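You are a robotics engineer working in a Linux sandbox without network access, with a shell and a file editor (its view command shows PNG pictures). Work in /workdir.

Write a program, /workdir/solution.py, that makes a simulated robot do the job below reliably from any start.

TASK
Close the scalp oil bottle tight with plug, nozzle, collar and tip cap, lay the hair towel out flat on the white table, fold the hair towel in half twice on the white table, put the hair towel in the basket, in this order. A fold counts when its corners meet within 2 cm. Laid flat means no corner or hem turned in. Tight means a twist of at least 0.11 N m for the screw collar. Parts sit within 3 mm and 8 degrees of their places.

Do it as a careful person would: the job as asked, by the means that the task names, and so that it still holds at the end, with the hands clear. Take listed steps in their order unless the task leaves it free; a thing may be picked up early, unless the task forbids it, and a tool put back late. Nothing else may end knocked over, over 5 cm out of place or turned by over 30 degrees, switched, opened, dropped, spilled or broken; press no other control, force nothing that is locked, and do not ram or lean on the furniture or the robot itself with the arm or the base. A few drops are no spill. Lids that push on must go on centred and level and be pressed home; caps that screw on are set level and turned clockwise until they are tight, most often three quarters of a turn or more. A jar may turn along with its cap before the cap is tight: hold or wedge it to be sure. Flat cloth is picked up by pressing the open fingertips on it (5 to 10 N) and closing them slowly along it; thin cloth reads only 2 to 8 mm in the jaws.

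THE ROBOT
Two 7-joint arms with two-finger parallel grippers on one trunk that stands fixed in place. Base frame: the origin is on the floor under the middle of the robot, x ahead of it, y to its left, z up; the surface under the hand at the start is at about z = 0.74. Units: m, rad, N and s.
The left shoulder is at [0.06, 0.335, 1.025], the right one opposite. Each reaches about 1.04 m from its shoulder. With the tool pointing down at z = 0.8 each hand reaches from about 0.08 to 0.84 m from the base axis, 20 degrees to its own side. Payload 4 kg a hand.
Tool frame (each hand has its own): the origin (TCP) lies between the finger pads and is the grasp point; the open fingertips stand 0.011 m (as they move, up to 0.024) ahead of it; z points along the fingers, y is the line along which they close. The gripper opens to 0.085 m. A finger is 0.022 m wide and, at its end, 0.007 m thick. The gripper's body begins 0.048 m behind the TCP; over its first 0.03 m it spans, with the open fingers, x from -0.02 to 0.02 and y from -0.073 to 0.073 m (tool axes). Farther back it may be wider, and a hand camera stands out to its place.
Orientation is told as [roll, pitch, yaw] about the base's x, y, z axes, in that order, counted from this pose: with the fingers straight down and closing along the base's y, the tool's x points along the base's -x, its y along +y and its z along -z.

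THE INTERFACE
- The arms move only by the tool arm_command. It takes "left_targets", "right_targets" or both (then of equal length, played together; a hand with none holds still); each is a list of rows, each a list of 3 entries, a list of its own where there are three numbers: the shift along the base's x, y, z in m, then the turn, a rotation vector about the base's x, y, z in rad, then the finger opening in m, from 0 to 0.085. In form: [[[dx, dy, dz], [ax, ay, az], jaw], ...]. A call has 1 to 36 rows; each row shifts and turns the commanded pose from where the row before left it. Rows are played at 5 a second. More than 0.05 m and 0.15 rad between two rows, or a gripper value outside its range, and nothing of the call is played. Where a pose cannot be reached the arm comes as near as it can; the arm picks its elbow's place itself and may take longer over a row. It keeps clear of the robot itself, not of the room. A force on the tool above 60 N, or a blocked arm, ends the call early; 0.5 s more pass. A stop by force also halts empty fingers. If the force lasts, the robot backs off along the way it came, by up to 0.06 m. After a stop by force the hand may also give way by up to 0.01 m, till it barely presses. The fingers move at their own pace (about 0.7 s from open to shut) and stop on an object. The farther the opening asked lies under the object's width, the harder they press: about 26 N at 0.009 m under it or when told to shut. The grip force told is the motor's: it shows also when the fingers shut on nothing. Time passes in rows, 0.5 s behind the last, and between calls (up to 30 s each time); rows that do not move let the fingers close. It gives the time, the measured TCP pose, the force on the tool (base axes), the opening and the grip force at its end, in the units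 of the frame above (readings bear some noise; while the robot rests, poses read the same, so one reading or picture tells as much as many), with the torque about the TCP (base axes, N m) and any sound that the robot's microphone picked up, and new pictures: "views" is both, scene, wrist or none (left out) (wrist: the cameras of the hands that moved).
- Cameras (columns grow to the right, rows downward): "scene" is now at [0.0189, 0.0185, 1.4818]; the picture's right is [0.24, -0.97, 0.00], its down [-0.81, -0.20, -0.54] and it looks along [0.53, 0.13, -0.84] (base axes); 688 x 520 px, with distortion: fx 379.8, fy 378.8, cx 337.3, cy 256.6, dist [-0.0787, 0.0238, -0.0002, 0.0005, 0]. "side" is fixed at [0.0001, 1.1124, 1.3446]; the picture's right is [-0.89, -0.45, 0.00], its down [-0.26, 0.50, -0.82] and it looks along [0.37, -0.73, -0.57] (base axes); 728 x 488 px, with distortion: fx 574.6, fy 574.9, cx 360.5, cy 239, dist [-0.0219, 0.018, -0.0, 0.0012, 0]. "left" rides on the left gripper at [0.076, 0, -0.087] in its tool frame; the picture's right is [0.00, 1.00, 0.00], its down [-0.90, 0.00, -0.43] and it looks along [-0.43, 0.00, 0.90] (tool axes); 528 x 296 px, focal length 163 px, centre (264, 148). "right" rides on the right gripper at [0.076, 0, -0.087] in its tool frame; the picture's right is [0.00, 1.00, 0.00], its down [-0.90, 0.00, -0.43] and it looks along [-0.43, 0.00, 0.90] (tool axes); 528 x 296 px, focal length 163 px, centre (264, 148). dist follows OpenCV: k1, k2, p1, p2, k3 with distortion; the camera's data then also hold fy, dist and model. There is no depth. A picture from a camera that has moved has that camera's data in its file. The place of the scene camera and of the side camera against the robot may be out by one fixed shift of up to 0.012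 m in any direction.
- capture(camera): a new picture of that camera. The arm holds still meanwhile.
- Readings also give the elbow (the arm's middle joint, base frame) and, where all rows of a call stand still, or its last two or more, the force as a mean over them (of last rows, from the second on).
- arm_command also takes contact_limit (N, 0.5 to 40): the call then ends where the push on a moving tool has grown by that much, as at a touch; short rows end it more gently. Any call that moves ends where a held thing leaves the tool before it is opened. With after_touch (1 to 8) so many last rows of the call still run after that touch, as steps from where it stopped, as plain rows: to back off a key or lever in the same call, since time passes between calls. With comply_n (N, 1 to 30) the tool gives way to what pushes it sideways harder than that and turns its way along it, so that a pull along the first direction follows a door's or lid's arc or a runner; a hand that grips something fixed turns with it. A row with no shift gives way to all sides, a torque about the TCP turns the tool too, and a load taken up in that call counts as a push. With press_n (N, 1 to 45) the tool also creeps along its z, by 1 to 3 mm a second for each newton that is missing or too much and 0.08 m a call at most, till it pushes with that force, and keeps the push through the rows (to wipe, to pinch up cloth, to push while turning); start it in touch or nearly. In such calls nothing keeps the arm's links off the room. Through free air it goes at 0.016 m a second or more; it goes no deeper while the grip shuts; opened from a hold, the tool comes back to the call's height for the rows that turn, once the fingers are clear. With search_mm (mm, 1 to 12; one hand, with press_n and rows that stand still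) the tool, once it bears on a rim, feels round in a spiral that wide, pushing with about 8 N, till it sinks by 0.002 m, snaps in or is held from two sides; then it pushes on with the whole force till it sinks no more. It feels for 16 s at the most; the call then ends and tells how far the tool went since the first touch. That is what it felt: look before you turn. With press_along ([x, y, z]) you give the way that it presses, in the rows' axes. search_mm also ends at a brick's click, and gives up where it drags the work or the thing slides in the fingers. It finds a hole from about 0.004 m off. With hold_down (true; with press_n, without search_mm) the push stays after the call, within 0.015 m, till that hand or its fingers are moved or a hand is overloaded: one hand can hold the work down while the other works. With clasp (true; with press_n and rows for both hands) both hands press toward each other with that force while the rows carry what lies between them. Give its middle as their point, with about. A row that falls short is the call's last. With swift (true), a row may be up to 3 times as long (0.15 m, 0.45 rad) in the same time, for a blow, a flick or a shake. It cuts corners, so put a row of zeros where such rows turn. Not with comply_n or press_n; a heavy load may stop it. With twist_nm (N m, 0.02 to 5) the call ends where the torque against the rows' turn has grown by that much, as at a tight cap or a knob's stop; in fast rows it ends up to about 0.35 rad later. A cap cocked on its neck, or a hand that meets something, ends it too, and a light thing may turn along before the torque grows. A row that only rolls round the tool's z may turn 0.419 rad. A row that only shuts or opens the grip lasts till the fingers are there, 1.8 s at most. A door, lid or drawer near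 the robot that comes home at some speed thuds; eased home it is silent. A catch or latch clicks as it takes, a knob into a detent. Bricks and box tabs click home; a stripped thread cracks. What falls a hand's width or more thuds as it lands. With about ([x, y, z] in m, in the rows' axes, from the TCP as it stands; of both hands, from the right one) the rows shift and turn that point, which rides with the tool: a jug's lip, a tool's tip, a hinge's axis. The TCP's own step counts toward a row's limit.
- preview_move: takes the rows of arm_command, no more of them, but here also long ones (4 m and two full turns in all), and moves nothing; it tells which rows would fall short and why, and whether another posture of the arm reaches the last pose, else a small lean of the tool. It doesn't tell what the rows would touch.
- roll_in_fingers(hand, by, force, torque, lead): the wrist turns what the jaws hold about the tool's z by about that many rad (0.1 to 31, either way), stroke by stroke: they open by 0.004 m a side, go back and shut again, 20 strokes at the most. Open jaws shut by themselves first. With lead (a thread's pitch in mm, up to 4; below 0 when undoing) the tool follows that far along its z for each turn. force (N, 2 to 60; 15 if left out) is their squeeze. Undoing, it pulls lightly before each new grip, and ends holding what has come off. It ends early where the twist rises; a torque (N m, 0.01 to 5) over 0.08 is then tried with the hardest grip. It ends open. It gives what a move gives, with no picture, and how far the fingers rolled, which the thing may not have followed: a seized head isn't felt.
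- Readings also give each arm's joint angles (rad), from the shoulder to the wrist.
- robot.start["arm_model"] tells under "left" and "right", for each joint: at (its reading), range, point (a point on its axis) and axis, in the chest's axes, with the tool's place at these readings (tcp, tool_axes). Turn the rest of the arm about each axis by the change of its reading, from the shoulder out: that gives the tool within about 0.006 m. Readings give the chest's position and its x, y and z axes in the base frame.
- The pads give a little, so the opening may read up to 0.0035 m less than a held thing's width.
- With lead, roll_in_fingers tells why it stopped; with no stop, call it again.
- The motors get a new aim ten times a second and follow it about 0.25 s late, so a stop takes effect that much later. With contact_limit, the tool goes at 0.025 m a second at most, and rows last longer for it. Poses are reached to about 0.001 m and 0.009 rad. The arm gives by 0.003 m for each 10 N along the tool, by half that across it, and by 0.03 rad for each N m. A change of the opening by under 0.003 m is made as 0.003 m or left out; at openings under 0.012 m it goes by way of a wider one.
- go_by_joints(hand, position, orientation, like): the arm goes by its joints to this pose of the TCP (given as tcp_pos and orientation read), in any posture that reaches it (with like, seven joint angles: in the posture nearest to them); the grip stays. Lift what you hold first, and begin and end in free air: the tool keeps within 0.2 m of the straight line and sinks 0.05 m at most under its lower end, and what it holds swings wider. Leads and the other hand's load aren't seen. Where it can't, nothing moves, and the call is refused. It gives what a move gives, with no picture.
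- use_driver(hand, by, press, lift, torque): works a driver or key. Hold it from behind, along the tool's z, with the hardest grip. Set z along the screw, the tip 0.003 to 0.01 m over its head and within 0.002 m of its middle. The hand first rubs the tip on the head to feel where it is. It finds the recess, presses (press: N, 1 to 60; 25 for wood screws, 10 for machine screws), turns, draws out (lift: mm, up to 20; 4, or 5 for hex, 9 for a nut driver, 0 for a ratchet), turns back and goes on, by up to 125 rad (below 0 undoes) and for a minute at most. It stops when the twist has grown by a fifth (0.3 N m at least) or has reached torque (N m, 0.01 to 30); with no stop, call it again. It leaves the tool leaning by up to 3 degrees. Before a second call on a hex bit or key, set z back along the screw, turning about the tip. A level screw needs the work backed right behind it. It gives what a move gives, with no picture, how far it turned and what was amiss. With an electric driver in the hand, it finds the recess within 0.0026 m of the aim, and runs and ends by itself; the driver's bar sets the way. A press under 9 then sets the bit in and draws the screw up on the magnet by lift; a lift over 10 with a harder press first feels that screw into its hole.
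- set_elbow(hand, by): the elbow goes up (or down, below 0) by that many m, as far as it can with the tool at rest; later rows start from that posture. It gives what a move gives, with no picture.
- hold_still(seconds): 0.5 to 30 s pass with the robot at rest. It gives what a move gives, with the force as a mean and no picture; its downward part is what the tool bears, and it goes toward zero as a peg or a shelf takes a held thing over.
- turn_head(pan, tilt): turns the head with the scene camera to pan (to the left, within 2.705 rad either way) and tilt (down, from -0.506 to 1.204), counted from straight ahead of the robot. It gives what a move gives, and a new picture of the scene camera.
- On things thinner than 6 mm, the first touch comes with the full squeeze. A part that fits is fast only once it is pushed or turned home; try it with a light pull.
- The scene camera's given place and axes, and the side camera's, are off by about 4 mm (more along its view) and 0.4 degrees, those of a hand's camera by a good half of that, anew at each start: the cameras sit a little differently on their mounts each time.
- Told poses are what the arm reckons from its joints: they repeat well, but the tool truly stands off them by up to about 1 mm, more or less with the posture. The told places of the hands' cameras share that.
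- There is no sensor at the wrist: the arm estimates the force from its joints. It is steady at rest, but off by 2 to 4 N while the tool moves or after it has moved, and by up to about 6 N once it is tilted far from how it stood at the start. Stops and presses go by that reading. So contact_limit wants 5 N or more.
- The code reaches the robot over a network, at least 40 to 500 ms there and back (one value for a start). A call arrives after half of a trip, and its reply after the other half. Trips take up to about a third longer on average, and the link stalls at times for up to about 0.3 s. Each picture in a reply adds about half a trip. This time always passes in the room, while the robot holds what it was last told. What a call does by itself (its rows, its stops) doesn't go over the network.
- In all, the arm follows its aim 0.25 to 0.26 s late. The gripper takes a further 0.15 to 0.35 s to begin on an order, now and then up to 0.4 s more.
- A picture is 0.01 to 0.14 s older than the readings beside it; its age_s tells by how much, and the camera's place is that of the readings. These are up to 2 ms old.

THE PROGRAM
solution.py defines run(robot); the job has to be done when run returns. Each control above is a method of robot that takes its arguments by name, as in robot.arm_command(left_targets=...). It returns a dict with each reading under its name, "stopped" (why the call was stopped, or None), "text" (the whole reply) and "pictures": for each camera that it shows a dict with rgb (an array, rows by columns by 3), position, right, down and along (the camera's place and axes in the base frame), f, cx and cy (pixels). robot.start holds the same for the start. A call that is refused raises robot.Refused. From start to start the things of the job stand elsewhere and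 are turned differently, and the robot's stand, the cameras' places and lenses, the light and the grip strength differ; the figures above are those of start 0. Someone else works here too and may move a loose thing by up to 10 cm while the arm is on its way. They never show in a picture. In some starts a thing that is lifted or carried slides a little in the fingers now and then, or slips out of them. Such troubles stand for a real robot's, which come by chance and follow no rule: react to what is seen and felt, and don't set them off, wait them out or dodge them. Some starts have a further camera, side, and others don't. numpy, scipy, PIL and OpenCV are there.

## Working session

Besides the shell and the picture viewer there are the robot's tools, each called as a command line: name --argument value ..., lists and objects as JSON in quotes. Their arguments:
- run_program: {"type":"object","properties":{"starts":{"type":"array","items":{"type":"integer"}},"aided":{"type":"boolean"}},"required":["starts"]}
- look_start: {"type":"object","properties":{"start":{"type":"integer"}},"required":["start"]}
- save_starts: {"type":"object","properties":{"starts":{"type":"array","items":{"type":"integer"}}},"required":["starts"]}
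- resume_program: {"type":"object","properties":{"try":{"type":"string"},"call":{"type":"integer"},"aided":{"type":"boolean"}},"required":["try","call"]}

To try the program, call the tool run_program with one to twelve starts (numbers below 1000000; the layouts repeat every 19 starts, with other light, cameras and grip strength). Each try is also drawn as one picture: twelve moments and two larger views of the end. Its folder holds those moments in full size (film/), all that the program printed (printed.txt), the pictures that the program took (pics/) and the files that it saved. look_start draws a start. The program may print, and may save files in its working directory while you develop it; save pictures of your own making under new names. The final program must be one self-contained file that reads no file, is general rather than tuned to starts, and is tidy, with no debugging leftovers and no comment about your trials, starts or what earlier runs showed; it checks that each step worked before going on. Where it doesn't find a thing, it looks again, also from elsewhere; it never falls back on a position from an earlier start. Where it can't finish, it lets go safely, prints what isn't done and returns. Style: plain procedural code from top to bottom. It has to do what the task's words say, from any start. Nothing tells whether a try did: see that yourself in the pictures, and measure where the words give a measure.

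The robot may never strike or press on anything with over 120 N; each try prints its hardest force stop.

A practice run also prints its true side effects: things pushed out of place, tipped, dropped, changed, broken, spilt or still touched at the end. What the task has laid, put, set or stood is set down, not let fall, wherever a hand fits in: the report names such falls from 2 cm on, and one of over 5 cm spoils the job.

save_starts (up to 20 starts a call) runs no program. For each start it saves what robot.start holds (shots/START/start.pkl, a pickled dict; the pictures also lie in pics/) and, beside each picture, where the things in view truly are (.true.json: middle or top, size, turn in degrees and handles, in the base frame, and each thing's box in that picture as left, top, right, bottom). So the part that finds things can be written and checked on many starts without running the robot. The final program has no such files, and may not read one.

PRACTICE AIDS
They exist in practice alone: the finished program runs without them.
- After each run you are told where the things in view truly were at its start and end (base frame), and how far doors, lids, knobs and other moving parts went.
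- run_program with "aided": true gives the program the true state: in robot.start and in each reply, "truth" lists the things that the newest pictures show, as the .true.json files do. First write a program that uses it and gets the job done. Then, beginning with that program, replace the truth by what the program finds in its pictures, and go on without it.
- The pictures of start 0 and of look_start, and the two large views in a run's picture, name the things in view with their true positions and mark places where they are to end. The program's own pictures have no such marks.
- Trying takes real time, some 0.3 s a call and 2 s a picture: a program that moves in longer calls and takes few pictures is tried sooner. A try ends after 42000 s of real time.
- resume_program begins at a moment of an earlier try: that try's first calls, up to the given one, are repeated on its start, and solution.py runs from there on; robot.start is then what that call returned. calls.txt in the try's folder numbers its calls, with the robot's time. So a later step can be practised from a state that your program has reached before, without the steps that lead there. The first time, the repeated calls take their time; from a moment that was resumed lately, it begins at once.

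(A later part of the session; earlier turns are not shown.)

```bash
cd /workdir; cat dev/s4.py
```

```text
# The towel's shape

def towel_outline(picture, middle, z):
    """The towel's outline, anticlockwise with a point every 2 mm, or None."""
    xy = grid(middle, 0.8)
    rgb = sample(picture, xy, z)
    _, red, blue = np.moveaxis(tones(rgb), -1, 0)
    mask = ndimage.binary_opening((red < -0.2) & (blue - red > 0.2), np.ones((3, 3)))
    if mask.sum() * CELL ** 2 < 0.008:
        return None
    green = rgb[..., 1] - rgb[..., 0]
    mask |= ndimage.binary_dilation(mask, iterations=3) & (green > 0.4 * np.median(green[mask]))
    mask = cv2.morphologyEx(mask.astype(np.uint8), cv2.MORPH_CLOSE, cv2.getStructuringElement(cv2.MORPH_ELLIPSE, (9, 9)))
    best = max(cv2.findContours(mask, cv2.RETR_EXTERNAL, cv2.CHAIN_APPROX_NONE)[0], key=cv2.contourArea)
    line = ndimage.gaussian_filter1d(xy[best[:, 0, 1], best[:, 0, 0]], 1.5, axis=0, mode="wrap")
    if cv2.contourArea(line.astype(np.float32), True) < 0:
        line = line[::-1]
    along = np.r_[0, np.cumsum(np.linalg.norm(np.diff(line, axis=0), axis=1))]
    return np.stack([np.interp(np.arange(0, along[-1], CELL), along, line[:, i]) for i in range(2)], 1)


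def edge_gap(picture, point, outward, z, reach):
    """How far outward of a point the towel's edge runs; NaN if none is seen within reach."""
    steps = np.arange(-reach - 0.008, reach + 0.008, 0.0005)
    rgb = sample(picture, point + steps[:, None, None] * outward + np.linspace(-0.008, 0.008, 5)[:, None] * across(outward), z).mean(1)
    last = max(np.flatnonzero(tones(rgb)[:, 1] < -0.18), default=0)
    if not 16 <= last < len(steps) - 16:
        return np.nan
    green = (rgb[:, 1] - rgb[:, 0])[last - 16:last + 16]
    return steps[last - 16] + 0.0005 * np.sum(green > (green[:6].mean() + green[-6:].mean()) / 2)


def corner_seen(picture, guess, outwards, z, reach):
    """The corner of the towel near a guess, from the two edges that face outwards, or None."""
    gaps = []
    for inside in (reach + 0.012, INSET):
        for out, other in (outwards, outwards[::-1]):
            gaps.append(edge_gap(picture, guess - inside * other, out, z, reach))
            guess = guess + out * np.nan_to_num(gaps[-1])
    log("   gaps", (np.array(gaps) * 1000).round(1), (guess * 1000).round(1))
    return None if np.isnan(gaps).reshape(2, 2).all(0).any() else guess


def tips_of(outline):
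    """The outline's tips: index, place, inner angle and the heading into the cloth."""
    count = int(0.045 / CELL)
    onward, back = np.roll(outline, -count, 0) - outline, np.roll(outline, count, 0) - outline
    start = np.arctan2(onward[:, 1], onward[:, 0])
    angle = (np.arctan2(back[:, 1], back[:, 0]) - start) % (2 * np.pi)
    sharpest = (angle == ndimage.minimum_filter1d(angle, 2 * count, mode="wrap")) & (angle < max(2.3, angle.min() + 0.01))
    return [{"at": i, "xy": outline[i], "angle": angle[i], "into": start[i] + angle[i] / 2} for i in np.flatnonzero(sharpest)]


def straight_hems(outline):
    """The hems that run straight from tip to tip, with the heading and length of the cloth behind them."""
    hems = []
    for first, second in itertools.permutations(tips_of(outline), 2):
        chord = second["xy"] - first["xy"]
        inward, span = across(unit(chord)), np.linalg.norm(chord)
        between = np.roll(outline, -first["at"], 0)[:(second["at"] - first["at"]) % len(outline) + 1]
        bulge = np.abs((between - first["xy"]) @ inward).max()
        blunt = [abs(tip["angle"] - 1.62) for tip in (first, second)]
        length, leg, trail = (SHORT, LONG, 0.0) if span < 0.34 else (LONG, SHORT, -np.pi / 2)
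        lack = length - 0.006 - span
        flaw = abs(lack) + bulge + 0.03 * sum(blunt)
        if bulge < 0.04 and min(blunt) < 0.45 and ((outline - first["xy"]) @ inward).max() > 0.72 * leg:
            hems.append({"tips": (first, second), "body": heading(inward), "leg": leg, "trail": trail, "lack": lack,
                         "flaw": flaw, "clean": flaw < 0.05 and max(blunt) < 0.45})
    return hems


def four_corners(outline):
    """The corners of the four straight sides that fit an outline: near right, far right, far left and near left."""
    box = cv2.boxPoints(cv2.minAreaRect(outline.astype(np.float32))).astype(float)
    along = unit(max(np.roll(box, -1, 0) - box, key=lambda side: unit(side)[0]))
    axes = np.array([along, across(along)])
    local = outline @ axes.T
    low, high = local.min(0), local.max(0)
    side = np.argmin(np.hstack([local - low, high - local]), 1)
    inner = np.abs(local - (low + high) / 2) < (high - low) / 2 - 0.02
    lines = np.ones((4, 3))
    for k in range(4):
        own = local[(side == k) & inner[:, 1 - k % 2]]
        slope, offset = np.polyfit(own[:, 1 - k % 2], own[:, k % 2], 1) if len(own) > 9 else (0, np.r_[low, high][k])
        lines[k, 1 - k % 2], lines[k, 2] = -slope, offset
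    return np.array([np.linalg.solve(lines[[k, k - 3], :2], lines[[k, k - 3], 2]) for k in range(4)]) @ axes


def has_shape(outline, folds):
    """Whether the towel has the straight sides, the full corners and the size that it has after so many folds."""
    if outline is None:
        return False
    shape, corners = SHAPES[folds], four_corners(outline)
    sides = np.linalg.norm(np.roll(corners, -1, 0) - corners, axis=1)
    bulge = max(abs(cv2.pointPolygonTest(corners.astype(np.float32), point.tolist(), True)) for point in outline)
    gap = max(bulge, *[least_gap(outline, corner) for corner in corners])
    log("shape?", folds, sides.round(3), round(gap, 4))
    return gap < shape["gap"] and np.abs(sides - 2 * shape["sides"]).max() < shape["slack"]


def look_at_towel(robot, folds):
    """The outline of the towel as the left camera sees it from above, or None."""
    shape = SHAPES[folds]
    for offset in ((0, 0), (-0.05, -0.15), (-0.05, 0.15)):
        middle, z = place["towel"] + shape["middle"] + offset, TABLE + 0.004 * (folds + 1)
        above = pose_at("left", (middle[0], middle[1] + 0.02, shape["height"]), -np.pi / 2)
        outline = towel_outline(look(robot, {"left": above, "right": aside("right")})["left"], middle, z)
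        seen(outline, now["pictures"]["left"], middle, z)
        if outline is not None:
            break
    return outline


# Holding the towel

def at_tip(tip):
    """A grip is a place and the heading along which the fingers close."""
    return {"xy": tip["xy"] + 0.042 * toward(tip["into"]), "closing": tip["into"] + np.pi / 2}


def on_hem(corner, other, body, depth, inset=INSET):
    """The grip on a hem next to a corner, with what a closer look at that corner needs."""
    outwards = (-toward(body), across(toward(body)) * np.sign((corner - other) @ across(toward(body))))
    return {"xy": corner - depth * outwards[0] - inset * outwards[1], "closing": body, "corner": corner, "outwards": outwards}


def middle_of(grips):
    return np.mean([grip["xy"] for grip in grips.values()], 0)


def grip_yaws(grips, end, turn):
    """For each hand the yaw that closes the fingers as wanted, suits its wrist and keeps its camera off the other hand."""
    def cost(yaws):
        strain, spots = 0, []
        for (hand, grip), yaw in zip(grips.items(), yaws):
            last = end + spun(grip["xy"] - middle_of(grips), turn)
            strain += max(abs(yaw - easy_yaw(hand, grip["xy"])), abs(yaw + turn - easy_yaw(hand, last))) ** 3
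            spots.append([grip["xy"], grip["xy"] - LENS[0] * toward(yaw)])
        return strain + 1000 * max(0, 0.13 - least_gap(spots[0], spots[1:]))

    choices = [nearest_turn(grip["closing"] - np.pi / 2, -np.pi, np.pi) + np.array([-np.pi, 0, np.pi]) for grip in grips.values()]
    return dict(zip(grips, min(itertools.product(*choices), key=cost)))


def pinch(robot, grips, yaws, layers):
    """Looks again at the grips from close by, presses the open fingertips on the cloth and closes them along it.

    On several layers the hand follows the closing, so that the finger on the cloth stays put and the layers don't slide."""
    jaw, press, height, tilt = {1: (0.058, 8, 0.031, 0), 2: (0.07, 11, 0.037, 0.05), 4: (0.075, 15, 0.047, 0.22)}[layers]

    def over(hand, z):
        lean = -tilt * across(toward(grips[hand]["closing"]))
        return level_pose(hand, (*grips[hand]["xy"], TABLE + z), yaws[hand]) + [0, 0, 0, 0, *lean]

    travel(robot, {hand: [over(hand, 0.19), over(hand, 0.11)] for hand in grips}, jaw=jaw, views="wrist")
    for hand, grip in grips.items():
        if now["stopped"] or np.linalg.norm(tcp(hand) - over(hand, 0.11)[:3]) > 0.03:
            return False
        if "corner" in grip:
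            corner = corner_seen(now["pictures"][hand], grip["corner"], grip["outwards"], TABLE + 0.003 * layers, 0.02)
            if corner is not None:
                grip["xy"] = grip["xy"] + corner - grip["corner"]
            elif layers > 1:
                return False
    travel(robot, {hand: [over(hand, height + 0.03), over(hand, height)] for hand in grips}, step=0.02)
    if layers == 1:
        steps = [(jaw, 0)] * 6 + [(gap, 0) for gap in np.linspace(jaw, 0.028, 5)[1:]] + [(0, 0)]
    else:
        gaps = np.arange(jaw - 0.004, 0.006 * layers, -0.004)
        steps = [(jaw, 0)] * 6 + [(gaps[0], 0.0003)] + [(gap, 0.002) for gap in gaps[1:]] + [(0, 0.002)] * 2 + [(0, 0)] * 2
    for grip in grips.values():
        grip["xy"] = grip["xy"] + sum(shift for _, shift in steps) * toward(grip["closing"])
    for _ in range(4):
        rows = {hand: [[[*(shift * toward(grip["closing"])).tolist(), 0], [0, 0, 0], float(gap)] for gap, shift in steps]
                for hand, grip in grips.items()}
        if not play(robot, rows, press_n=press)["stopped"]:
            break
        steps = [step for step in steps[:-1] if step[0] < max(map(width, grips))] + [(0, 0)]
    show("pinched", *grips)
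    return all(map(holds, grips)) and min(map(width, grips)) > 0.0015 * layers


def let_go(robot, hands, sweep=None):
    """Opens the fingers and lifts them; a sweep on the way brushes the pinched hem over."""
    play(robot, {hand: still(0.058 if sweep is None else 0.03) for hand in hands})
    if sweep is not None:
        travel(robot, {hand: [shifted(pose_of(hand), *sweep)] for hand in hands}, step=0.01, jaw=0.058)
    travel(robot, {hand: [shifted(pose_of(hand), dz=0.1)] for hand in hands}, step=0.03)


def carry(robot, hold, stations, **options):
    """Takes the hands that hold the towel through stations of their middle: place, height over the table and turn."""
    paths = {hand: [pose_at(hand, (*(xy + spun(arm, turn)), TABLE + z), yaw + turn) for xy, z, turn in stations]
             for hand, (arm, yaw) in hold.items()}
    travel(robot, paths, **options)
    carried(hold, options)
    return not now["stopped"] and all(map(holds, hold))


def put_back(robot):
    """Lays the towel back on the table with a hand that still has it."""
    log("RECOVER")
    hand = next(filter(holds, HANDS), None)
    free = [other for other in HANDS if other != hand]
    play(robot, {other: still(OPEN) for other in free})
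    travel(robot, {other: [raised(other), aside(other)] for other in free})
    if hand:
        way, hold = toward(SLANT if hand == "left" else -SLANT), {hand: (np.zeros(2), pose_of(hand)[3])}
        carry(robot, hold, [(tcp(hand)[:2], 0.4, 0), (place["towel"] - 0.2 * way, 0.54, 0)], step=0.03)
        carry(robot, hold, [(place["towel"] + 0.225 * way, 0.035, 0)], step=0.02)
        let_go(robot, [hand])


def bring(robot, hold, stations, step=0.015, **options):
    """Carries the towel, and puts it back if that fails."""
    brought = carry(robot, hold, stations, step=step, **options)
    if not brought:
        put_back(robot)
    return brought


def take_hold(robot, grips, end, turn=0.0, layers=1, wider=0.0):
    """Pinches the towel and lifts it a little, to carry it to end and turn it on the way.

    Gives each hand's offset from the middle of the grips and its yaw, as they are to be there, or None."""
    if pinch(robot, grips, grip_yaws(grips, end, turn), layers):
        arms = {hand: grip["xy"] - middle_of(grips) for hand, grip in grips.items()}
        hold = {hand: (spun(arm + wider / 2 * unit(arm), turn), pose_of(hand)[3] + turn) for hand, arm in arms.items()}
        if carry(robot, hold, [(middle_of(grips), 0.055, -turn)], step=0.02):
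            return hold
    log("MISSED")
    let_go(robot, grips)
    return None


def take_up(robot, grips, body, trail, start, top, rise, wider=0.0, layers=1):
    """Lifts the towel by rise toward its body and lets it hang from top over start. The heading body is turned to trail."""
    turn = nearest_turn(trail - body, 0)
    over = middle_of(grips) + rise * toward(body)
    hold = take_hold(robot, grips, start, turn, layers, wider)
    if hold is None or not bring(robot, hold, [(over, top, -turn), ((over + start) / 2, top, -turn / 2), (start, top, 0)], 0.03):
        return None
    play(robot, {hand: still(0, 6) for hand in grips})
    return hold


# Laying the towel out

def trail_out(robot, grips, body, tail, trail, reach, drag, rise, wider=0.0):
    """Takes the towel up and trails it out: its tail ends at tail, toward the heading trail, and the hands reach before it."""
    way = [(-drag - 0.02, reach + 0.037), (0.015 - drag, reach + 0.003), (0.045, reach - 0.02),
           (reach - 0.075, 0.09), (reach - 0.025, 0.045), (reach, 0.035)]
    stations = [(tail - gone * toward(trail), z, 0) for gone, z in way]
    hold = take_up(robot, grips, body, trail, stations[0][0], reach + 0.05, rise, wider)
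    if hold is None or not bring(robot, hold, stations):
        return False
    let_go(robot, grips)
    return True


def lay_by_tip(robot, tip):
    return trail_out(robot, {"left": at_tip(tip)}, tip["into"], place["towel"] - 0.235 * toward(SLANT), SLANT + np.pi, 0.46, 0.055, 0.09)


def lay_by_diagonal(robot, ends):
    left, right = sorted(ends, key=lambda tip: -tip["xy"] @ toward(1.0))
    line, trail = left["xy"] - right["xy"], SLANT + np.pi / 2
    grips, wider = {"left": at_tip(left), "right": at_tip(right)}, np.clip(0.55 - np.linalg.norm(line), 0, 0.04)
    return trail_out(robot, grips, heading(across(line)), place["towel"] + 0.24 * toward(trail), trail, 0.24, 0, 0, wider)


def lay_by_hem(robot, hem, depth):
    """Lays the towel out by its near hem, toward the robot, or by its left one, toward the left."""
    lack, leg, trail = hem["lack"], hem["leg"], hem["trail"]
    turned_in = hem["clean"] and lack > 0.014
    inset = min(lack + 0.015, 0.05) if turned_in else INSET
    grips = {hand: at_tip(tip) if tip["angle"] < 1.2 else on_hem(tip["xy"], other["xy"], hem["body"], depth, inset)
             for hand, (tip, other) in zip(HANDS, (hem["tips"], hem["tips"][::-1]))}
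    tail = place["towel"] + leg / 2 * toward(trail) - [0, 0 if leg == SHORT else 0.02 if hem["clean"] else 0.035]
    reach = leg - FLAP - (0 if hem["clean"] else 0.01)
    wider = 0.006 if turned_in else np.clip(lack + 0.002, 0, 0.012)
    if leg == LONG:
        return trail_out(robot, grips, hem["body"], tail, trail, reach, 0.01, leg / 2, wider)
    # The right wrist works next to the left upper arm here, so the left arm stays bent with its elbow swung out.
    stretch["left"] = 0.65
    move(robot, "left", level_pose("left", (*grips["left"]["xy"], CLEAR), -np.pi))
    swing_elbow(robot, "left", -0.13)
    laid = trail_out(robot, grips, hem["body"], tail, trail, reach, 0.01, leg / 2, wider)
    move(robot, "right", shifted(pose_of("right"), dy=-0.15), aside("right"))
    swing_elbow(robot, "left", 0.2)
    stretch["left"] = stretch["right"]
    return laid


def flatten(robot):
    """Lays the towel out by a tip, then by its diagonal, then by its hems until it lies flat. Gives its outline or None."""
    last, misses = None, 0
    for _ in range(14):
        outline = look_at_towel(robot, 0)
        if outline is None or has_shape(outline, 0):
            return outline
        tips = sorted(tips_of(outline), key=lambda tip: -np.linalg.norm(tip["xy"] - outline.mean(0)))
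        ends = max(itertools.product(tips, tips), key=lambda pair: np.linalg.norm(pair[0]["xy"] - pair[1]["xy"]))
        hems = straight_hems(outline) if cv2.contourArea(outline.astype(np.float32)) > 0.27 * LONG * SHORT else []
        hems = [hem for hem in hems if np.cos(hem["body"] - hem["trail"]) > 0.5 and hem["trail"] != last
                and (hem["clean"] or (hem["leg"] == LONG and hem["flaw"] < 0.14))]
        if hems and last != "tip" and misses < 3:
            hem = min(hems, key=lambda hem: hem["flaw"] + 0.05 * (not hem["clean"]))
            log("ACTION hem", round(hem["trail"], 1), hem["clean"], round(hem["flaw"], 3), round(hem["lack"], 3))
            step, laid = hem["trail"], lay_by_hem(robot, hem, 0.01 + 0.005 * misses)
        elif last != "diagonal" and misses < 2 and np.linalg.norm(ends[0]["xy"] - ends[1]["xy"]) > 0.485:
            log("ACTION diagonal")
            step, laid = "diagonal", lay_by_diagonal(robot, ends)
        else:
            tip = min(tips, key=lambda tip: tip["xy"] @ toward(SLANT)) if last == "tip" and not misses else tips[misses % len(tips)]
            log("ACTION tip")
            step, laid = "tip", lay_by_tip(robot, tip)
        last, misses = (step, 0) if laid else (last, misses + 1)
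    return None


# Folding the towel and putting it away

def lower_onto(robot, hold, guesses, outwards, z, offsets, way, lead, sweep=None):
    """Looks at the corners that the held ones are to meet, and brings these down on them along a way."""
    targets = {hand: corner_seen(now["pictures"][hand], guesses[hand], outwards[hand], z, 0.06) for hand in HANDS}
    if any(target is None for target in targets.values()):
        put_back(robot)
        return
    targets = {hand: targets[hand] - INSET * outwards[hand][1] + offsets[hand] for hand in HANDS}
    turn = nearest_turn(heading(targets["left"] - targets["right"]) - heading(hold["left"][0]), 0)
    end = np.mean([targets[hand] - spun(hold[hand][0], turn) for hand in lead], 0)
    log("AIM", end.round(4), round(turn, 3))
    if bring(robot, hold, [(end - back * spun(outwards["left"][0], turn), height, turn) for back, height in way], 0.012):
        let_go(robot, HANDS, sweep)


def fold_once(robot, outline):
    """Takes the towel up by its near hem, combs its tail over the table's edge, lays half of it down and brings the hem back.

    The upper layer is set a little to the left, for the second fold takes that much of the outer layer."""
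    right, _, _, left = four_corners(outline)
    body = heading(across(right - left))
    grips = {"left": on_hem(left, right, body, 0.01), "right": on_hem(right, left, body, 0.01)}
    tail, ahead = np.array([place["edge"] + 0.06, place["towel"][1] - 0.007]), toward(0)
    stations = [(tail + gone * ahead, z, 0) for gone, z in ((-0.085, 0.41), (0.06, 0.41), (0.269, 0.2), (0.184, 0.175))]
    hold = take_up(robot, grips, body, 0, stations[0][0], LONG + 0.01, 0.1, 0.002)
    if hold and bring(robot, hold, stations, views="wrist"):
        outwards = {"left": (-ahead, across(ahead)), "right": (-ahead, -across(ahead))}
        guesses = {hand: tail + SHORT / 2 * outwards[hand][1] for hand in HANDS}
        offsets = {hand: np.array([beyond, 0.012]) for hand, beyond in zip(HANDS, V["beyond1"])}
        lower_onto(robot, hold, guesses, outwards, TABLE + 0.003, offsets, V["land1"], HANDS, V["sweep1"])


def fold_twice(robot, outline):
    """Pinches both layers at the right side and carries them over to the left side."""
    near, far, far_left, near_left = four_corners(outline)
    ahead = across(unit(far - near))
    grips = {"left": on_hem(far, near, heading(ahead), 0.021), "right": on_hem(near, far, heading(ahead), 0.021)}
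    hold = take_hold(robot, grips, (near_left + far_left) / 2, layers=2)
    stations = [(middle_of(grips) + gone * ahead, z, 0) for gone, z in ((0.025, 0.075), (0.1, 0.125))]
    if hold and bring(robot, hold, stations, views="wrist"):
        outwards = {hand: (ahead, grips[hand]["outwards"][1]) for hand in HANDS}
        guesses = {"left": far_left - 0.01 * ahead, "right": near_left - 0.01 * ahead}
        offsets = {"left": -0.056 * ahead, "right": -0.058 * ahead}
        way = ((0.042, 0.105), (0.012, 0.072), (0, 0.06))
        lower_onto(robot, hold, guesses, outwards, TABLE + 0.009, offsets, way, ["right"], 0.06 * ahead)


def fold(robot, outline, folds):
    """Makes the next fold, trying again while the towel lies as before. Gives its new outline or None."""
    for _ in range(3):
        (fold_once, fold_twice)[folds](robot, outline)
        outline = look_at_towel(robot, folds + 1)
        log("FOLD%d" % (folds + 1), now["clock"])
        if has_shape(outline, folds + 1):
            return outline
        outline = look_at_towel(robot, folds)
        if not has_shape(outline, folds):
            break
    return None


def lay_in_basket(robot, outline):
    """Pinches all layers at the near side, next to the corners, and lays the towel into the basket, far side first."""
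    right, _, _, left = four_corners(outline)
    body, (middle, turn), inset = heading(across(right - left)), place["basket"], 0.075
    grips = {"right": on_hem(left, right, body, 0.02, inset)}
    way = ((-0.012, 0.275), (-0.008, 0.215), (0.03, 0.175), (0.11, 0.1), (0.155, 0.06), (0.172, 0.05))
    stations = [(middle + spun([LONG / 4 - gone, SHORT / 4 - inset], turn), z, 0) for gone, z in way]
    hold = take_up(robot, grips, body, turn, stations[0][0], stations[0][1], 0.1, layers=4)
    if hold:
        carry(robot, hold, stations[1:], step=0.015)
        let_go(robot, grips)
    return hold is not None


def look_at_basket(robot):
    """Notes where the basket stands, and tells whether the towel lies in it, still folded."""
    for shift in (0.04, -0.04):
        middle = place["basket"][0]
        picture = look(robot, {"left": aside("left"), "right": pose_at("right", (middle[0] + shift, middle[1], 1.08), -np.pi)})["right"]
        outline = towel_outline(picture, middle, TABLE + 0.02)
        seen(outline, picture, middle, TABLE + 0.02)
        log("   in basket?", outline is not None and (max(outside("basket", xy) for xy in outline), has_shape(outline, 2)))
        if outline is not None and max(outside("basket", xy) for xy in outline) < 0.01:
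            return True
        basket = find_dish(picture, DISHES["basket"], middle, 0.6)
        if basket:
            place["basket"] = basket
            break
    return False


def stow(robot, outline):
    """Puts the folded towel in the basket, trying again while it lies folded on the table."""
    for _ in range(3):
        look_at_basket(robot)
        if lay_in_basket(robot, outline) and look_at_basket(robot):
            return True
        outline = look_at_towel(robot, 2)
        if not has_shape(outline, 2):
            break
    return False
```

```bash
cd /workdir; cat dev/s1.py; cat dev/s2.py
```

```text
"""Closes the scalp oil bottle, then lays the hair towel out flat, folds it twice and puts it in the basket.

Places are in the base frame, in m and rad. The left hand fits the bottle's parts while the right one holds the bottle.
The towel is taken up and trailed out until it lies flat; each fold is aimed at the corners that the hands' cameras see.
"""
import itertools

import cv2
import numpy as np
from scipy import ndimage, optimize
from scipy.spatial.transform import Rotation

HANDS = ("left", "right")
SHOULDER = {"left": np.array([0.06, 0.335, 1.025]), "right": np.array([0.06, -0.335, 1.025])}
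DOWN = np.diag([-1.0, 1.0, -1.0])
OPEN = 0.085
LENS = np.array([0.076, 0.0, -0.087])
LENS_AXES = np.array([[0.0, 1.0, 0.0], [-0.903, 0.0, -0.43], [-0.43, 0.0, 0.903]])

TABLE, TRAY_FLOOR, CLEAR = 0.74, 0.744, 0.93
CELL = 0.002

# Tones are limits of lightness, redness and blueness. Step is how much yellower a dish is than the table.
DISHES = {
    "tray": dict(sides=(0.22, 0.13), rim=0.748, step=0.3, tones=[(4.6, 6), (-0.05, 0.22), (-1, -0.2)]),
    "basket": dict(sides=(0.31, 0.23), rim=0.785, step=0.05, tones=[(4.8, 6), (-0.05, 0.1), (-0.25, 0.03)]),
}

# Width is what the fingers grip, tips is how high over the thing's foot they end, and seat is how high over the bottle's
# foot a part's foot sits. Disc and ring are the height and radius of its coloured face and of its sharpest round edge.
RED, GREEN = [(3, 6), (0.5, 3), (-0.6, 0.3)], [(4, 6), (-2, -0.2), (-1.2, -0.2)]
BLACK, PALE = [(2, 4.55), (-0.2, 0.4), (-0.8, 0.3)], [(4.6, 6), (-0.15, 0.2), (-0.35, 0.2)]
AMBER = [(4.3, 6), (0.19, 0.5), (-1.2, -0.3)]
ROUND = {
    "bottle": dict(width=0.042, tips=0.04, seat=0.0, height=0.1, disc=(0.072, 0.021), ring=(0.1, 0.0105), tones=AMBER),
    "plug": dict(width=0.011, tips=0.012, seat=0.091, height=0.019, disc=(0.01, 0.01), ring=(0.01, 0.01), tones=RED),
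    "nozzle": dict(width=0.017, tips=0.004, seat=0.102, height=0.038, disc=(0.005, 0.01), ring=(0.002, 0.011), tones=PALE),
    "collar": dict(width=0.03, tips=0.008, seat=0.0895, height=0.019, disc=(0.015, 0.015), ring=(0.019, 0.015), tones=BLACK),
    "cap": dict(width=0.014, tips=0.0075, seat=0.131, height=0.016, disc=(0.012, 0.007), ring=(0.016, 0.007), tones=GREEN),
    "closed bottle": dict(width=0.03, tips=0.0975, seat=0.0, height=0.147, disc=(0.143, 0.007), ring=(0.1085, 0.015), tones=GREEN),
}
PARTS = ("plug", "nozzle", "collar", "cap")

# The towel's sides, and how far from a side hem the fingers pinch and how much of the cloth stays beyond them.
LONG, SHORT = 0.454, 0.297
SLANT = np.arctan2(SHORT, LONG)
INSET, FLAP = 0.027, 0.035

# The towel after no, one and two folds: its sides along x and y, the slack on them, how far its outline may stray from
# them, where it lies from the towel's place and the height from which it is looked at.
SHAPES = (dict(sides=[LONG, SHORT], slack=0.012, gap=0.012, middle=(0, 0), height=1.12),
          dict(sides=[0.222, 0.3], slack=0.01, gap=0.016, middle=(-0.08, 0), height=1.02),
          dict(sides=[0.23, 0.155], slack=0.013, gap=0.016, middle=(-0.08, 0.07), height=0.98))

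now = {}
place = {}
jaws = {"left": OPEN, "right": OPEN}
stretch = {"left": 0.722, "right": 0.722}
mounts = {}
whites = {}


# Geometry

def rot(vector):
    return Rotation.from_rotvec(vector).as_matrix()


def unit(vector):
    return np.asarray(vector, float) / (np.linalg.norm(vector) + 1e-12)


def heading(vector):
    return float(np.arctan2(vector[1], vector[0]))


def toward(angle):
    return np.array([np.cos(angle), np.sin(angle)])


def across(vector):
    return np.array([-vector[1], vector[0]])


def spun(vector, angle):
    return rot([0, 0, angle])[:2, :2] @ vector


def nearest_turn(angle, wanted, period=2 * np.pi):
    return angle + period * np.round((wanted - angle) / period)


def least_gap(points, others):
    return np.linalg.norm(np.reshape(points, (-1, 1, 2)) - np.reshape(others, (-1, 2)), axis=2).min(initial=1.0)


def at_height(xy, z):
    return np.concatenate([xy, np.full((*xy.shape[:-1], 1), z)], -1)


def grid(middle, size, cell=CELL, turn=0.0):
    steps = np.arange(-size / 2, size / 2, cell)
    return middle + steps[:, None, None] * toward(turn) + steps[:, None] * across(toward(turn))


# Pictures

def table_colour(rgb):
    """The colour in which a camera shows the white table, the palest part of its picture, even if most of it is burnt out."""
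    pale = rgb.min(2)
    usable = rgb[(pale > 0.7 * np.percentile(pale, 92)) & (rgb.max(2) < 253)]
    return np.median(usable / usable[:, 2:], axis=0) * np.percentile(rgb[..., 2], 92)


def mount_error(picture):
    """How far a hand's camera sits off its told place, in its own axes, from the edges of the open finger pads."""
    tip, root, near, far, inner, middle, outer = 0.0098, -0.0246, 0.0098, -0.0095, 0.0423, 0.0454, 0.0506
    edges = np.array([[(near, inner, tip), (near, outer, tip)], [(near, middle, root), (near, outer, root)],
                      [(near, middle, tip), (near, middle, root)], [(near, outer, tip), (near, outer, root)],
                      [(far, inner, tip), (far, inner, root)], [(near, inner, tip), (far, inner, tip)]])
    edges = (np.concatenate([edges, edges * [1, -1, 1]]) - LENS) @ LENS_AXES.T
    points = edges[:, :1] + np.linspace(0.15, 0.85, 12)[:, None] * (edges[:, 1:] - edges[:, :1])
    light = np.sqrt(picture["rgb"].mean(2) + 4.0)
    slopes = [ndimage.gaussian_filter(light, 1.0, order=order) for order in ((0, 1), (1, 0))]

    def misfit(error):
        seen = points - error
        at = picture["f"] * seen[..., :2] / seen[..., 2:] + [picture["cx"] - 0.5, picture["cy"] - 0.5]
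        slope = np.stack([ndimage.map_coordinates(part, [at[..., 1], at[..., 0]], order=1).mean(1) for part in slopes], 1)
        along = at[:, -1] - at[:, 0]
        steep = np.abs(slope[:, 0] * along[:, 1] - slope[:, 1] * along[:, 0]) / np.linalg.norm(along, axis=1)
        return -np.sum(np.log(steep + 0.15))

    steps = np.arange(-0.006, 0.0061, 0.001)
    return refined(misfit, np.array(min(itertools.product(steps, steps, 1.5 * steps), key=misfit)))


def refined(misfit, first):
    simplex = first + 0.0006 * np.eye(len(first) + 1, len(first))
    return optimize.minimize(misfit, first, method="Nelder-Mead", options={"initial_simplex": simplex, "xatol": 2e-5}).x


def sample(picture, xy, z):
    """The colours that a hand's camera shows at places of one height; NaN where it doesn't show them."""
    seen = (at_height(xy, z) - picture["position"]) @ picture["axes"].T
    scale = picture["f"] / np.where(seen[..., 2] > 0.01, seen[..., 2], np.nan)
    at = np.nan_to_num([picture["cy"] + scale * seen[..., 1] - 0.5, picture["cx"] + scale * seen[..., 0] - 0.5], nan=-9)
    return np.stack([ndimage.map_coordinates(picture["rgb"][..., i], at, float, order=1, cval=np.nan) for i in range(3)], -1)


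def tones(rgb):
    """Lightness, redness and blueness, as logarithms."""
    red, green, blue = np.moveaxis(np.log(rgb + 12.0), -1, 0)
    return np.stack([green, red - green, blue - green], -1)


def within(tone, limits):
    low, high = np.transpose(limits)
    return ((low < tone) & (tone < high)).all(-1)


def front_edge(picture, behind):
    """The x of the table's front edge: a long step from dark to white before a place. Or None."""
    xy = grid(behind - [0.15, 0], 0.5)
    light = np.nan_to_num(sample(picture, xy, TABLE)[..., 1] / 200, nan=2)
    step = np.median((light[6:] - light[:-6]) * (np.abs(light[6:] - 1) < 0.4), axis=1)
    return xy[3:-3, 0, 0][step > 0.7 * step.max()].mean() if step.max() > 0.15 else None


def find_dish(picture, dish, middle, size):
    """The middle and heading of the tray or the basket: a rectangle that is yellower than what lies round it. Or None."""
    cell, best, found = 0.004, 0.42, None
    half = np.round(np.array(dish["sides"]) / 2 / cell).astype(int)
    for turn in np.radians(np.arange(-90, 90, 2)):
        xy = grid(middle, size, cell, turn)
        tone = tones(sample(picture, xy, dish["rim"]))
        floor = ndimage.uniform_filter(1.0 * within(tone, dish["tones"]), 2 * half - 6)
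        blue, sides = ndimage.gaussian_filter(tone[..., 2], 1.2), []
        for axis, way in itertools.product((0, 1), (1, -1)):
            step = np.nan_to_num(np.roll(blue, -2 * way, axis) - np.roll(blue, 2 * way, axis))
            side = ndimage.uniform_filter1d(np.tanh(step / dish["step"]), 2 * half[1 - axis] - 10, 1 - axis)
            sides.append(np.roll(side, -way * half[axis], axis).clip(0))
        score = floor * np.sqrt(np.mean(sides, 0) * np.sort(sides, 0)[1])
        if score.max() > best:
            best, found = score.max(), (xy[np.unravel_index(score.argmax(), score.shape)], turn)
    log("   dish", dish["sides"], found, round(best, 2))
    return found


def find_round(picture, thing, foot, middle, size):
    """The place of the bottle or a part: a disc of its size and colour, with other colours on all sides. Or None."""
    z, radius = thing["disc"]
    xy, offsets = grid(middle, size, 0.001), grid(np.zeros(2), 0.07, 0.001)
    before_fingers = dict(picture, rgb=picture["rgb"][:round(picture["cy"] + 0.08 * picture["f"])])
    tone = tones(sample(before_fingers, xy, foot + z))
    own, apart = 1.0 * within(tone, thing["tones"]), np.linalg.norm(offsets, axis=2)
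    disc, ring = apart < radius, (apart > radius + 0.003) & (apart < radius + 0.012)
    sides = [ring & (offsets @ way > 0.7 * apart) for way in toward(np.arange(8) * np.pi / 4).T]
    like_it = np.max([cv2.filter2D(own + np.isnan(tone[..., 0]), -1, side / side.sum()) for side in sides], 0)
    score = cv2.filter2D(own, -1, disc / disc.sum()) - like_it
    log("   round", thing["width"], round(score.max(), 2), xy[np.unravel_index(score.argmax(), score.shape)].round(4))
    return xy[np.unravel_index(score.argmax(), score.shape)] if score.max() > 0.4 else None


def round_middle(picture, thing, foot, near):
    """The middle of a round thing seen from straight above, and the share of its edges that run round it."""
    z, radius = thing["ring"]
    rings = np.arange(0.45 * radius, radius + 0.003, 0.0005)[:, None, None] * toward(np.arange(48) * np.pi / 24).T

    def edges(xy):
        return np.nan_to_num(np.diff(tones(sample(picture, xy + rings, foot + z)), axis=0)) * [0.5, 1, 1]

    def blur(xy):
        return -np.sum(edges(xy).mean(axis=1) ** 2)

    best = refined(blur, min(grid(near, 0.012, 0.0015).reshape(-1, 2), key=blur))
    return best, -blur(best) / (np.sum((edges(best) ** 2).mean(axis=1)) + 1e-9)


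# Moving the hands

def note(reply):
    """Keeps a reply's readings, takes the colour cast off its pictures and puts their cameras where they truly sit."""
    now.update(reply)
    now["pictures"] = {hand: dict(picture) for hand, picture in (reply.get("pictures") or {}).items() if hand in HANDS}
    for hand, picture in now["pictures"].items():
        picture["rgb"] = 200 * np.minimum(picture["rgb"] / whites[hand], 255 / whites[hand].max())
        picture["axes"] = np.array([picture["right"], picture["down"], picture["along"]])
        picture["position"] = picture["position"] + mounts[hand] @ picture["axes"]
    watch(reply)
    return now


def tcp(hand):
    return np.array(now[hand + "_tcp_pos"], float)


def width(hand):
    return now[hand + "_width"]


def holds(hand):
    return width(hand) > jaws[hand] + 0.0015


def tool_axes(pose):
    """A pose is x, y, z, the yaw of the upright tool, and its lean about the base's x and y."""
    return rot([pose[4], pose[5], 0]) @ rot([0, 0, pose[3]]) @ DOWN


def easy_yaw(hand, xy):
    """The yaw at which the last joint stands in the middle of its range."""
    return heading(np.asarray(xy[:2]) - SHOULDER[hand][:2]) - np.pi


def pose_of(hand):
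    axes = Rotation.from_euler("xyz", now[hand + "_orientation"]).as_matrix() @ DOWN
    lean = np.cross([0, 0, -1], axes[:, 2])
    lean = unit(lean) * np.arctan2(np.linalg.norm(lean), -axes[2, 2])
    wound = now[hand + "_joint angles"][6] * (-1 if hand == "left" else 1)
    yaw = nearest_turn(heading(-(rot(-lean) @ axes)[:, 0]), easy_yaw(hand, tcp(hand)) + wound)
    return np.array([*tcp(hand), yaw, lean[0], lean[1]])


def reachable(hand, pose):
    upper, fore, wrist = 0.421, 0.314, 0.31
    fingers = tool_axes(pose)[:, 2]
    line = pose[:3] - wrist * fingers - SHOULDER[hand]
    span = np.linalg.norm(line)
    if not 0.252 < span < stretch[hand]:
        return False
    line /= span
    along = (upper ** 2 - fore ** 2 + span ** 2) / (2 * span)
    elbow = along * line + np.sqrt(upper ** 2 - along ** 2) * unit(np.array([0, 0, 1]) - line[2] * line)
    return (span * line - elbow) @ fingers / fore > np.cos(1.8)


def upright(xy, z, yaw):
    return np.array([xy[0], xy[1], z, yaw, 0, 0])


def shifted(pose, dx=0.0, dy=0.0, dz=0.0):
    return pose + np.array([dx, dy, dz, 0, 0, 0])


def pose_at(hand, point, yaw=None):
    """The pose at a point, leaning from or to the shoulder no more than the reach asks for."""
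    out = toward(easy_yaw(hand, point) + np.pi)
    yaw = easy_yaw(hand, point) if yaw is None else yaw
    way = 1 if np.linalg.norm(np.add(point, [0, 0, 0.31]) - SHOULDER[hand]) > 0.26 else -1
    for angle in way * np.arange(0, 1.6, 0.02):
        pose = np.array([*point, yaw, angle * out[1], -angle * out[0]])
        if reachable(hand, pose):
            break
    return pose


def level_pose(hand, point, yaw):
    """The pose at a point with both fingertips at one height: it leans only about the line along which they close."""
    out = easy_yaw(hand, point) + np.pi
    way = nearest_turn(yaw, out, np.pi)
    for lean in sorted(np.arange(-0.3, 0.62, 0.02), key=abs):
        twist = np.sign(out - way) * np.clip(2 * lean, 0, min(abs(out - way), 0.25))
        x, y = toward(way + twist)
        pose = np.array([*point, yaw + twist, lean * y, -lean * x])
        if reachable(hand, pose):
            return pose
    return pose_at(hand, point, yaw)


def raised(hand):
    here = pose_of(hand)
    return pose_at(hand, (*here[:2], max(here[2], CLEAR)), here[3])


def aside(hand):
    return pose_at(hand, (0.46, place["towel"][1] + (0.36 if hand == "left" else -0.36), 1.02))


def row(first, second, jaw):
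    turn = Rotation.from_matrix(tool_axes(second) @ tool_axes(first).T).as_rotvec()
    return [(second - first)[:3].tolist(), turn.tolist(), float(jaw)]


def still(jaw, count=1):
    return [[[0, 0, 0], [0, 0, 0], float(jaw)] for _ in range(count)]


def play(robot, rows, views="none", **options):
    count = len(next(iter(rows.values())))
    for first in range(0, count, 36):
        part = {hand + "_targets": own[first:first + 36] for hand, own in rows.items()}
        note(robot.arm_command(**part, views=views, **options))
        jaws.update({hand: own[first:first + 36][-1][2] for hand, own in rows.items()})
        if now["stopped"]:
            break
    return now


def travel(robot, paths, step=0.045, jaw=None, **options):
    """Takes each hand through its list of poses; the hands pass their n-th poses together."""
    at = {hand: pose_of(hand) for hand in paths}
    rows = {hand: [] for hand in paths}
    for leg in zip(*paths.values()):
        goals = dict(zip(paths, leg))
        need = max(max(np.linalg.norm(goals[hand][:3] - at[hand][:3]) / step,
                       np.linalg.norm(goals[hand][3:] - at[hand][3:]) / 0.135) for hand in paths)
        for hand in paths:
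            poses = np.linspace(at[hand], goals[hand], max(1, int(np.ceil(need))) + 1)
            rows[hand] += [row(a, b, jaws[hand] if jaw is None else jaw) for a, b in zip(poses, poses[1:])]
        at = goals
    play(robot, rows, **options)
    shortfall(at, options)
    return now


def move(robot, hand, *poses, **options):
    return travel(robot, {hand: poses}, **options)


def twisted(hand):
    return abs(now[hand + "_joint angles"][2]) > 1.2 or now[hand + "_joint angles"][1] < -0.2


def straighten(robot, hand, pose):
    """Takes a free hand to a pose by the joints, with the elbow over the line from shoulder to wrist."""
    way, easy = -1 if hand == "left" else 1, easy_yaw(hand, pose)
    like = [way * (easy + np.pi), 0.4, 0.0, 1.4, 0.0, 1.35, way * (pose[3] - easy)]
    orientation = Rotation.from_matrix(tool_axes(pose) @ DOWN).as_euler("xyz")
    try:
        note(robot.go_by_joints(hand=hand, position=pose[:3].tolist(), orientation=orientation.tolist(), like=like))
        show("straightened", hand)
    except robot.Refused as refusal:
        print("The", hand, "arm keeps its posture:", refusal)


def swing_elbow(robot, hand, by):
    try:
        note(robot.set_elbow(hand=hand, by=by))
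        log("elbow", now[hand + "_elbow"])
    except robot.Refused as refusal:
        print("The", hand, "elbow stays where it is:", refusal)


def look(robot, poses):
    """Lifts the free hands, takes them to poses and gives their cameras' pictures."""
    travel(robot, {hand: [raised(hand), pose] for hand, pose in poses.items()}, jaw=OPEN, views="wrist")
    astray = [hand for hand in HANDS[::-1] if hand in poses and (twisted(hand) or np.linalg.norm(tcp(hand) - poses[hand][:3]) > 0.05)]
    for hand in astray:
        straighten(robot, hand, poses[hand])
    if astray:
        play(robot, {hand: still(OPEN) for hand in poses}, views="wrist")
    return now["pictures"]


# Finding things

def survey(robot):
    """Finds the towel, the table's edge, the tray and the basket from high above, and picks the places to work at."""
    for hand in HANDS:
        picture = robot.start["pictures"][hand]
        whites[hand], mounts[hand] = table_colour(picture["rgb"]), mount_error(picture)
    note(robot.start)
    for x, y in ((0.5, 0.28), (0.58, 0.4), (0.42, 0.18)):
        poses = {"left": pose_at("left", (x, y, 1.16), -np.pi), "right": pose_at("right", (x, y - 0.48, 1.14), -np.pi)}
        for hand in filter(twisted, HANDS):
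            straighten(robot, hand, poses[hand])
        pictures = look(robot, poses)
        heap = towel_outline(pictures["left"], np.array([x, y - 0.1]), TABLE + 0.02)
        if heap is None:
            continue
        edge = front_edge(pictures["left"], heap.mean(0))
        tray = find_dish(pictures["left"], DISHES["tray"], heap.mean(0) + [0, 0.3], 0.8)
        basket = find_dish(pictures["right"], DISHES["basket"], heap.mean(0) - [0, 0.33], 0.64)
        if edge and tray and basket:
            place.update(heap=heap, edge=edge, tray=tray, basket=basket, towel=np.array([edge + 0.25, basket[0][1] + 0.327]))
            return True
    return False


def outside(name, xy):
    """How far a place lies outside the rim of the tray or the basket; below 0 inside it."""
    middle, turn = place[name]
    return (np.abs(spun(xy - middle, -turn)) - np.array(DISHES[name]["sides"]) / 2).max()


def foot_at(xy):
    return TRAY_FLOOR if outside("tray", xy) < 0 else TABLE


def search(robot, names):
    """Looks over the tray and, where that isn't enough, round it. Notes where the things stand, or None."""
    place.update(dict.fromkeys(names))
    for offset in ((0, 0), (-0.07, -0.14), (0.08, -0.1), (-0.03, 0.12)):
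        middle = place["tray"][0] + offset
        picture = look(robot, {"left": pose_at("left", (middle[0] - 0.04, middle[1], 0.96), -np.pi)})["left"]
        for name in names:
            if place[name] is None:
                place[name] = find_round(picture, ROUND[name], TRAY_FLOOR, middle, 0.3)
        if all(place[name] is not None for name in names):
            return True
    return False


def look_down(robot, xy, z, yaw):
    """The left camera's picture from 0.15 m straight above a point."""
    here, pose = pose_of("left"), upright(xy + LENS[0] * toward(yaw), z + 0.15 + LENS[2], yaw)
    far = np.linalg.norm(here[:2] - pose[:2]) > 0.02 or abs(here[3] - yaw) > 0.1
    over = [upright(here, max(here[2], CLEAR), here[3]), upright(pose, CLEAR, yaw)] if far else []
    return move(robot, "left", *over, pose, jaw=0.05, views="wrist")["pictures"]["left"]


def clear_yaw(name):
    """The yaw at which the left hand keeps clear of the bottle and the other parts while it looks at a thing and grips it."""
    others = [place[other] for other in PARTS if other != name and place[other] is not None]

    def room(yaw):
        ahead, side = toward(yaw), across(toward(yaw))
        hand = [along * ahead + way * half * side for along, half in ((LENS[0], 0.06), (0, 0.06), (-LENS[0], 0.04)) for way in (-1, 0, 1)]
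        fingers = [way * (ROUND[name]["width"] / 2 + 0.013) * side for way in (-1, 1)]
        return min(least_gap(place[name] + hand, place["bottle"]) - 0.04, least_gap(place[name] + fingers, others) - 0.025, 0.025)

    return max(place["yaw"] + np.arange(0, 4.5, 0.2), key=room) if name in PARTS else place["yaw"]


def locate(robot, name):
    """Measures an upright thing from straight above, and searches anew if it has moved. Gives the hand's yaw, or None."""
    thing = ROUND[name]
    for _ in range(6):
        if place[name] is None and not search(robot, [name]):
            break
        guess, foot, yaw = place[name], foot_at(place[name]), clear_yaw(name)
        picture = look_down(robot, guess, foot + thing["ring"][0], yaw)
        place[name] = find_round(picture, thing, foot, guess, 0.12)
        if place[name] is not None and np.linalg.norm(place[name] - guess) < 0.007:
            place[name], share = round_middle(picture, thing, foot, place[name])
            measured(name, place[name], share)
            if share > 0.3:
                return yaw
            place[name] = None
    return None
```

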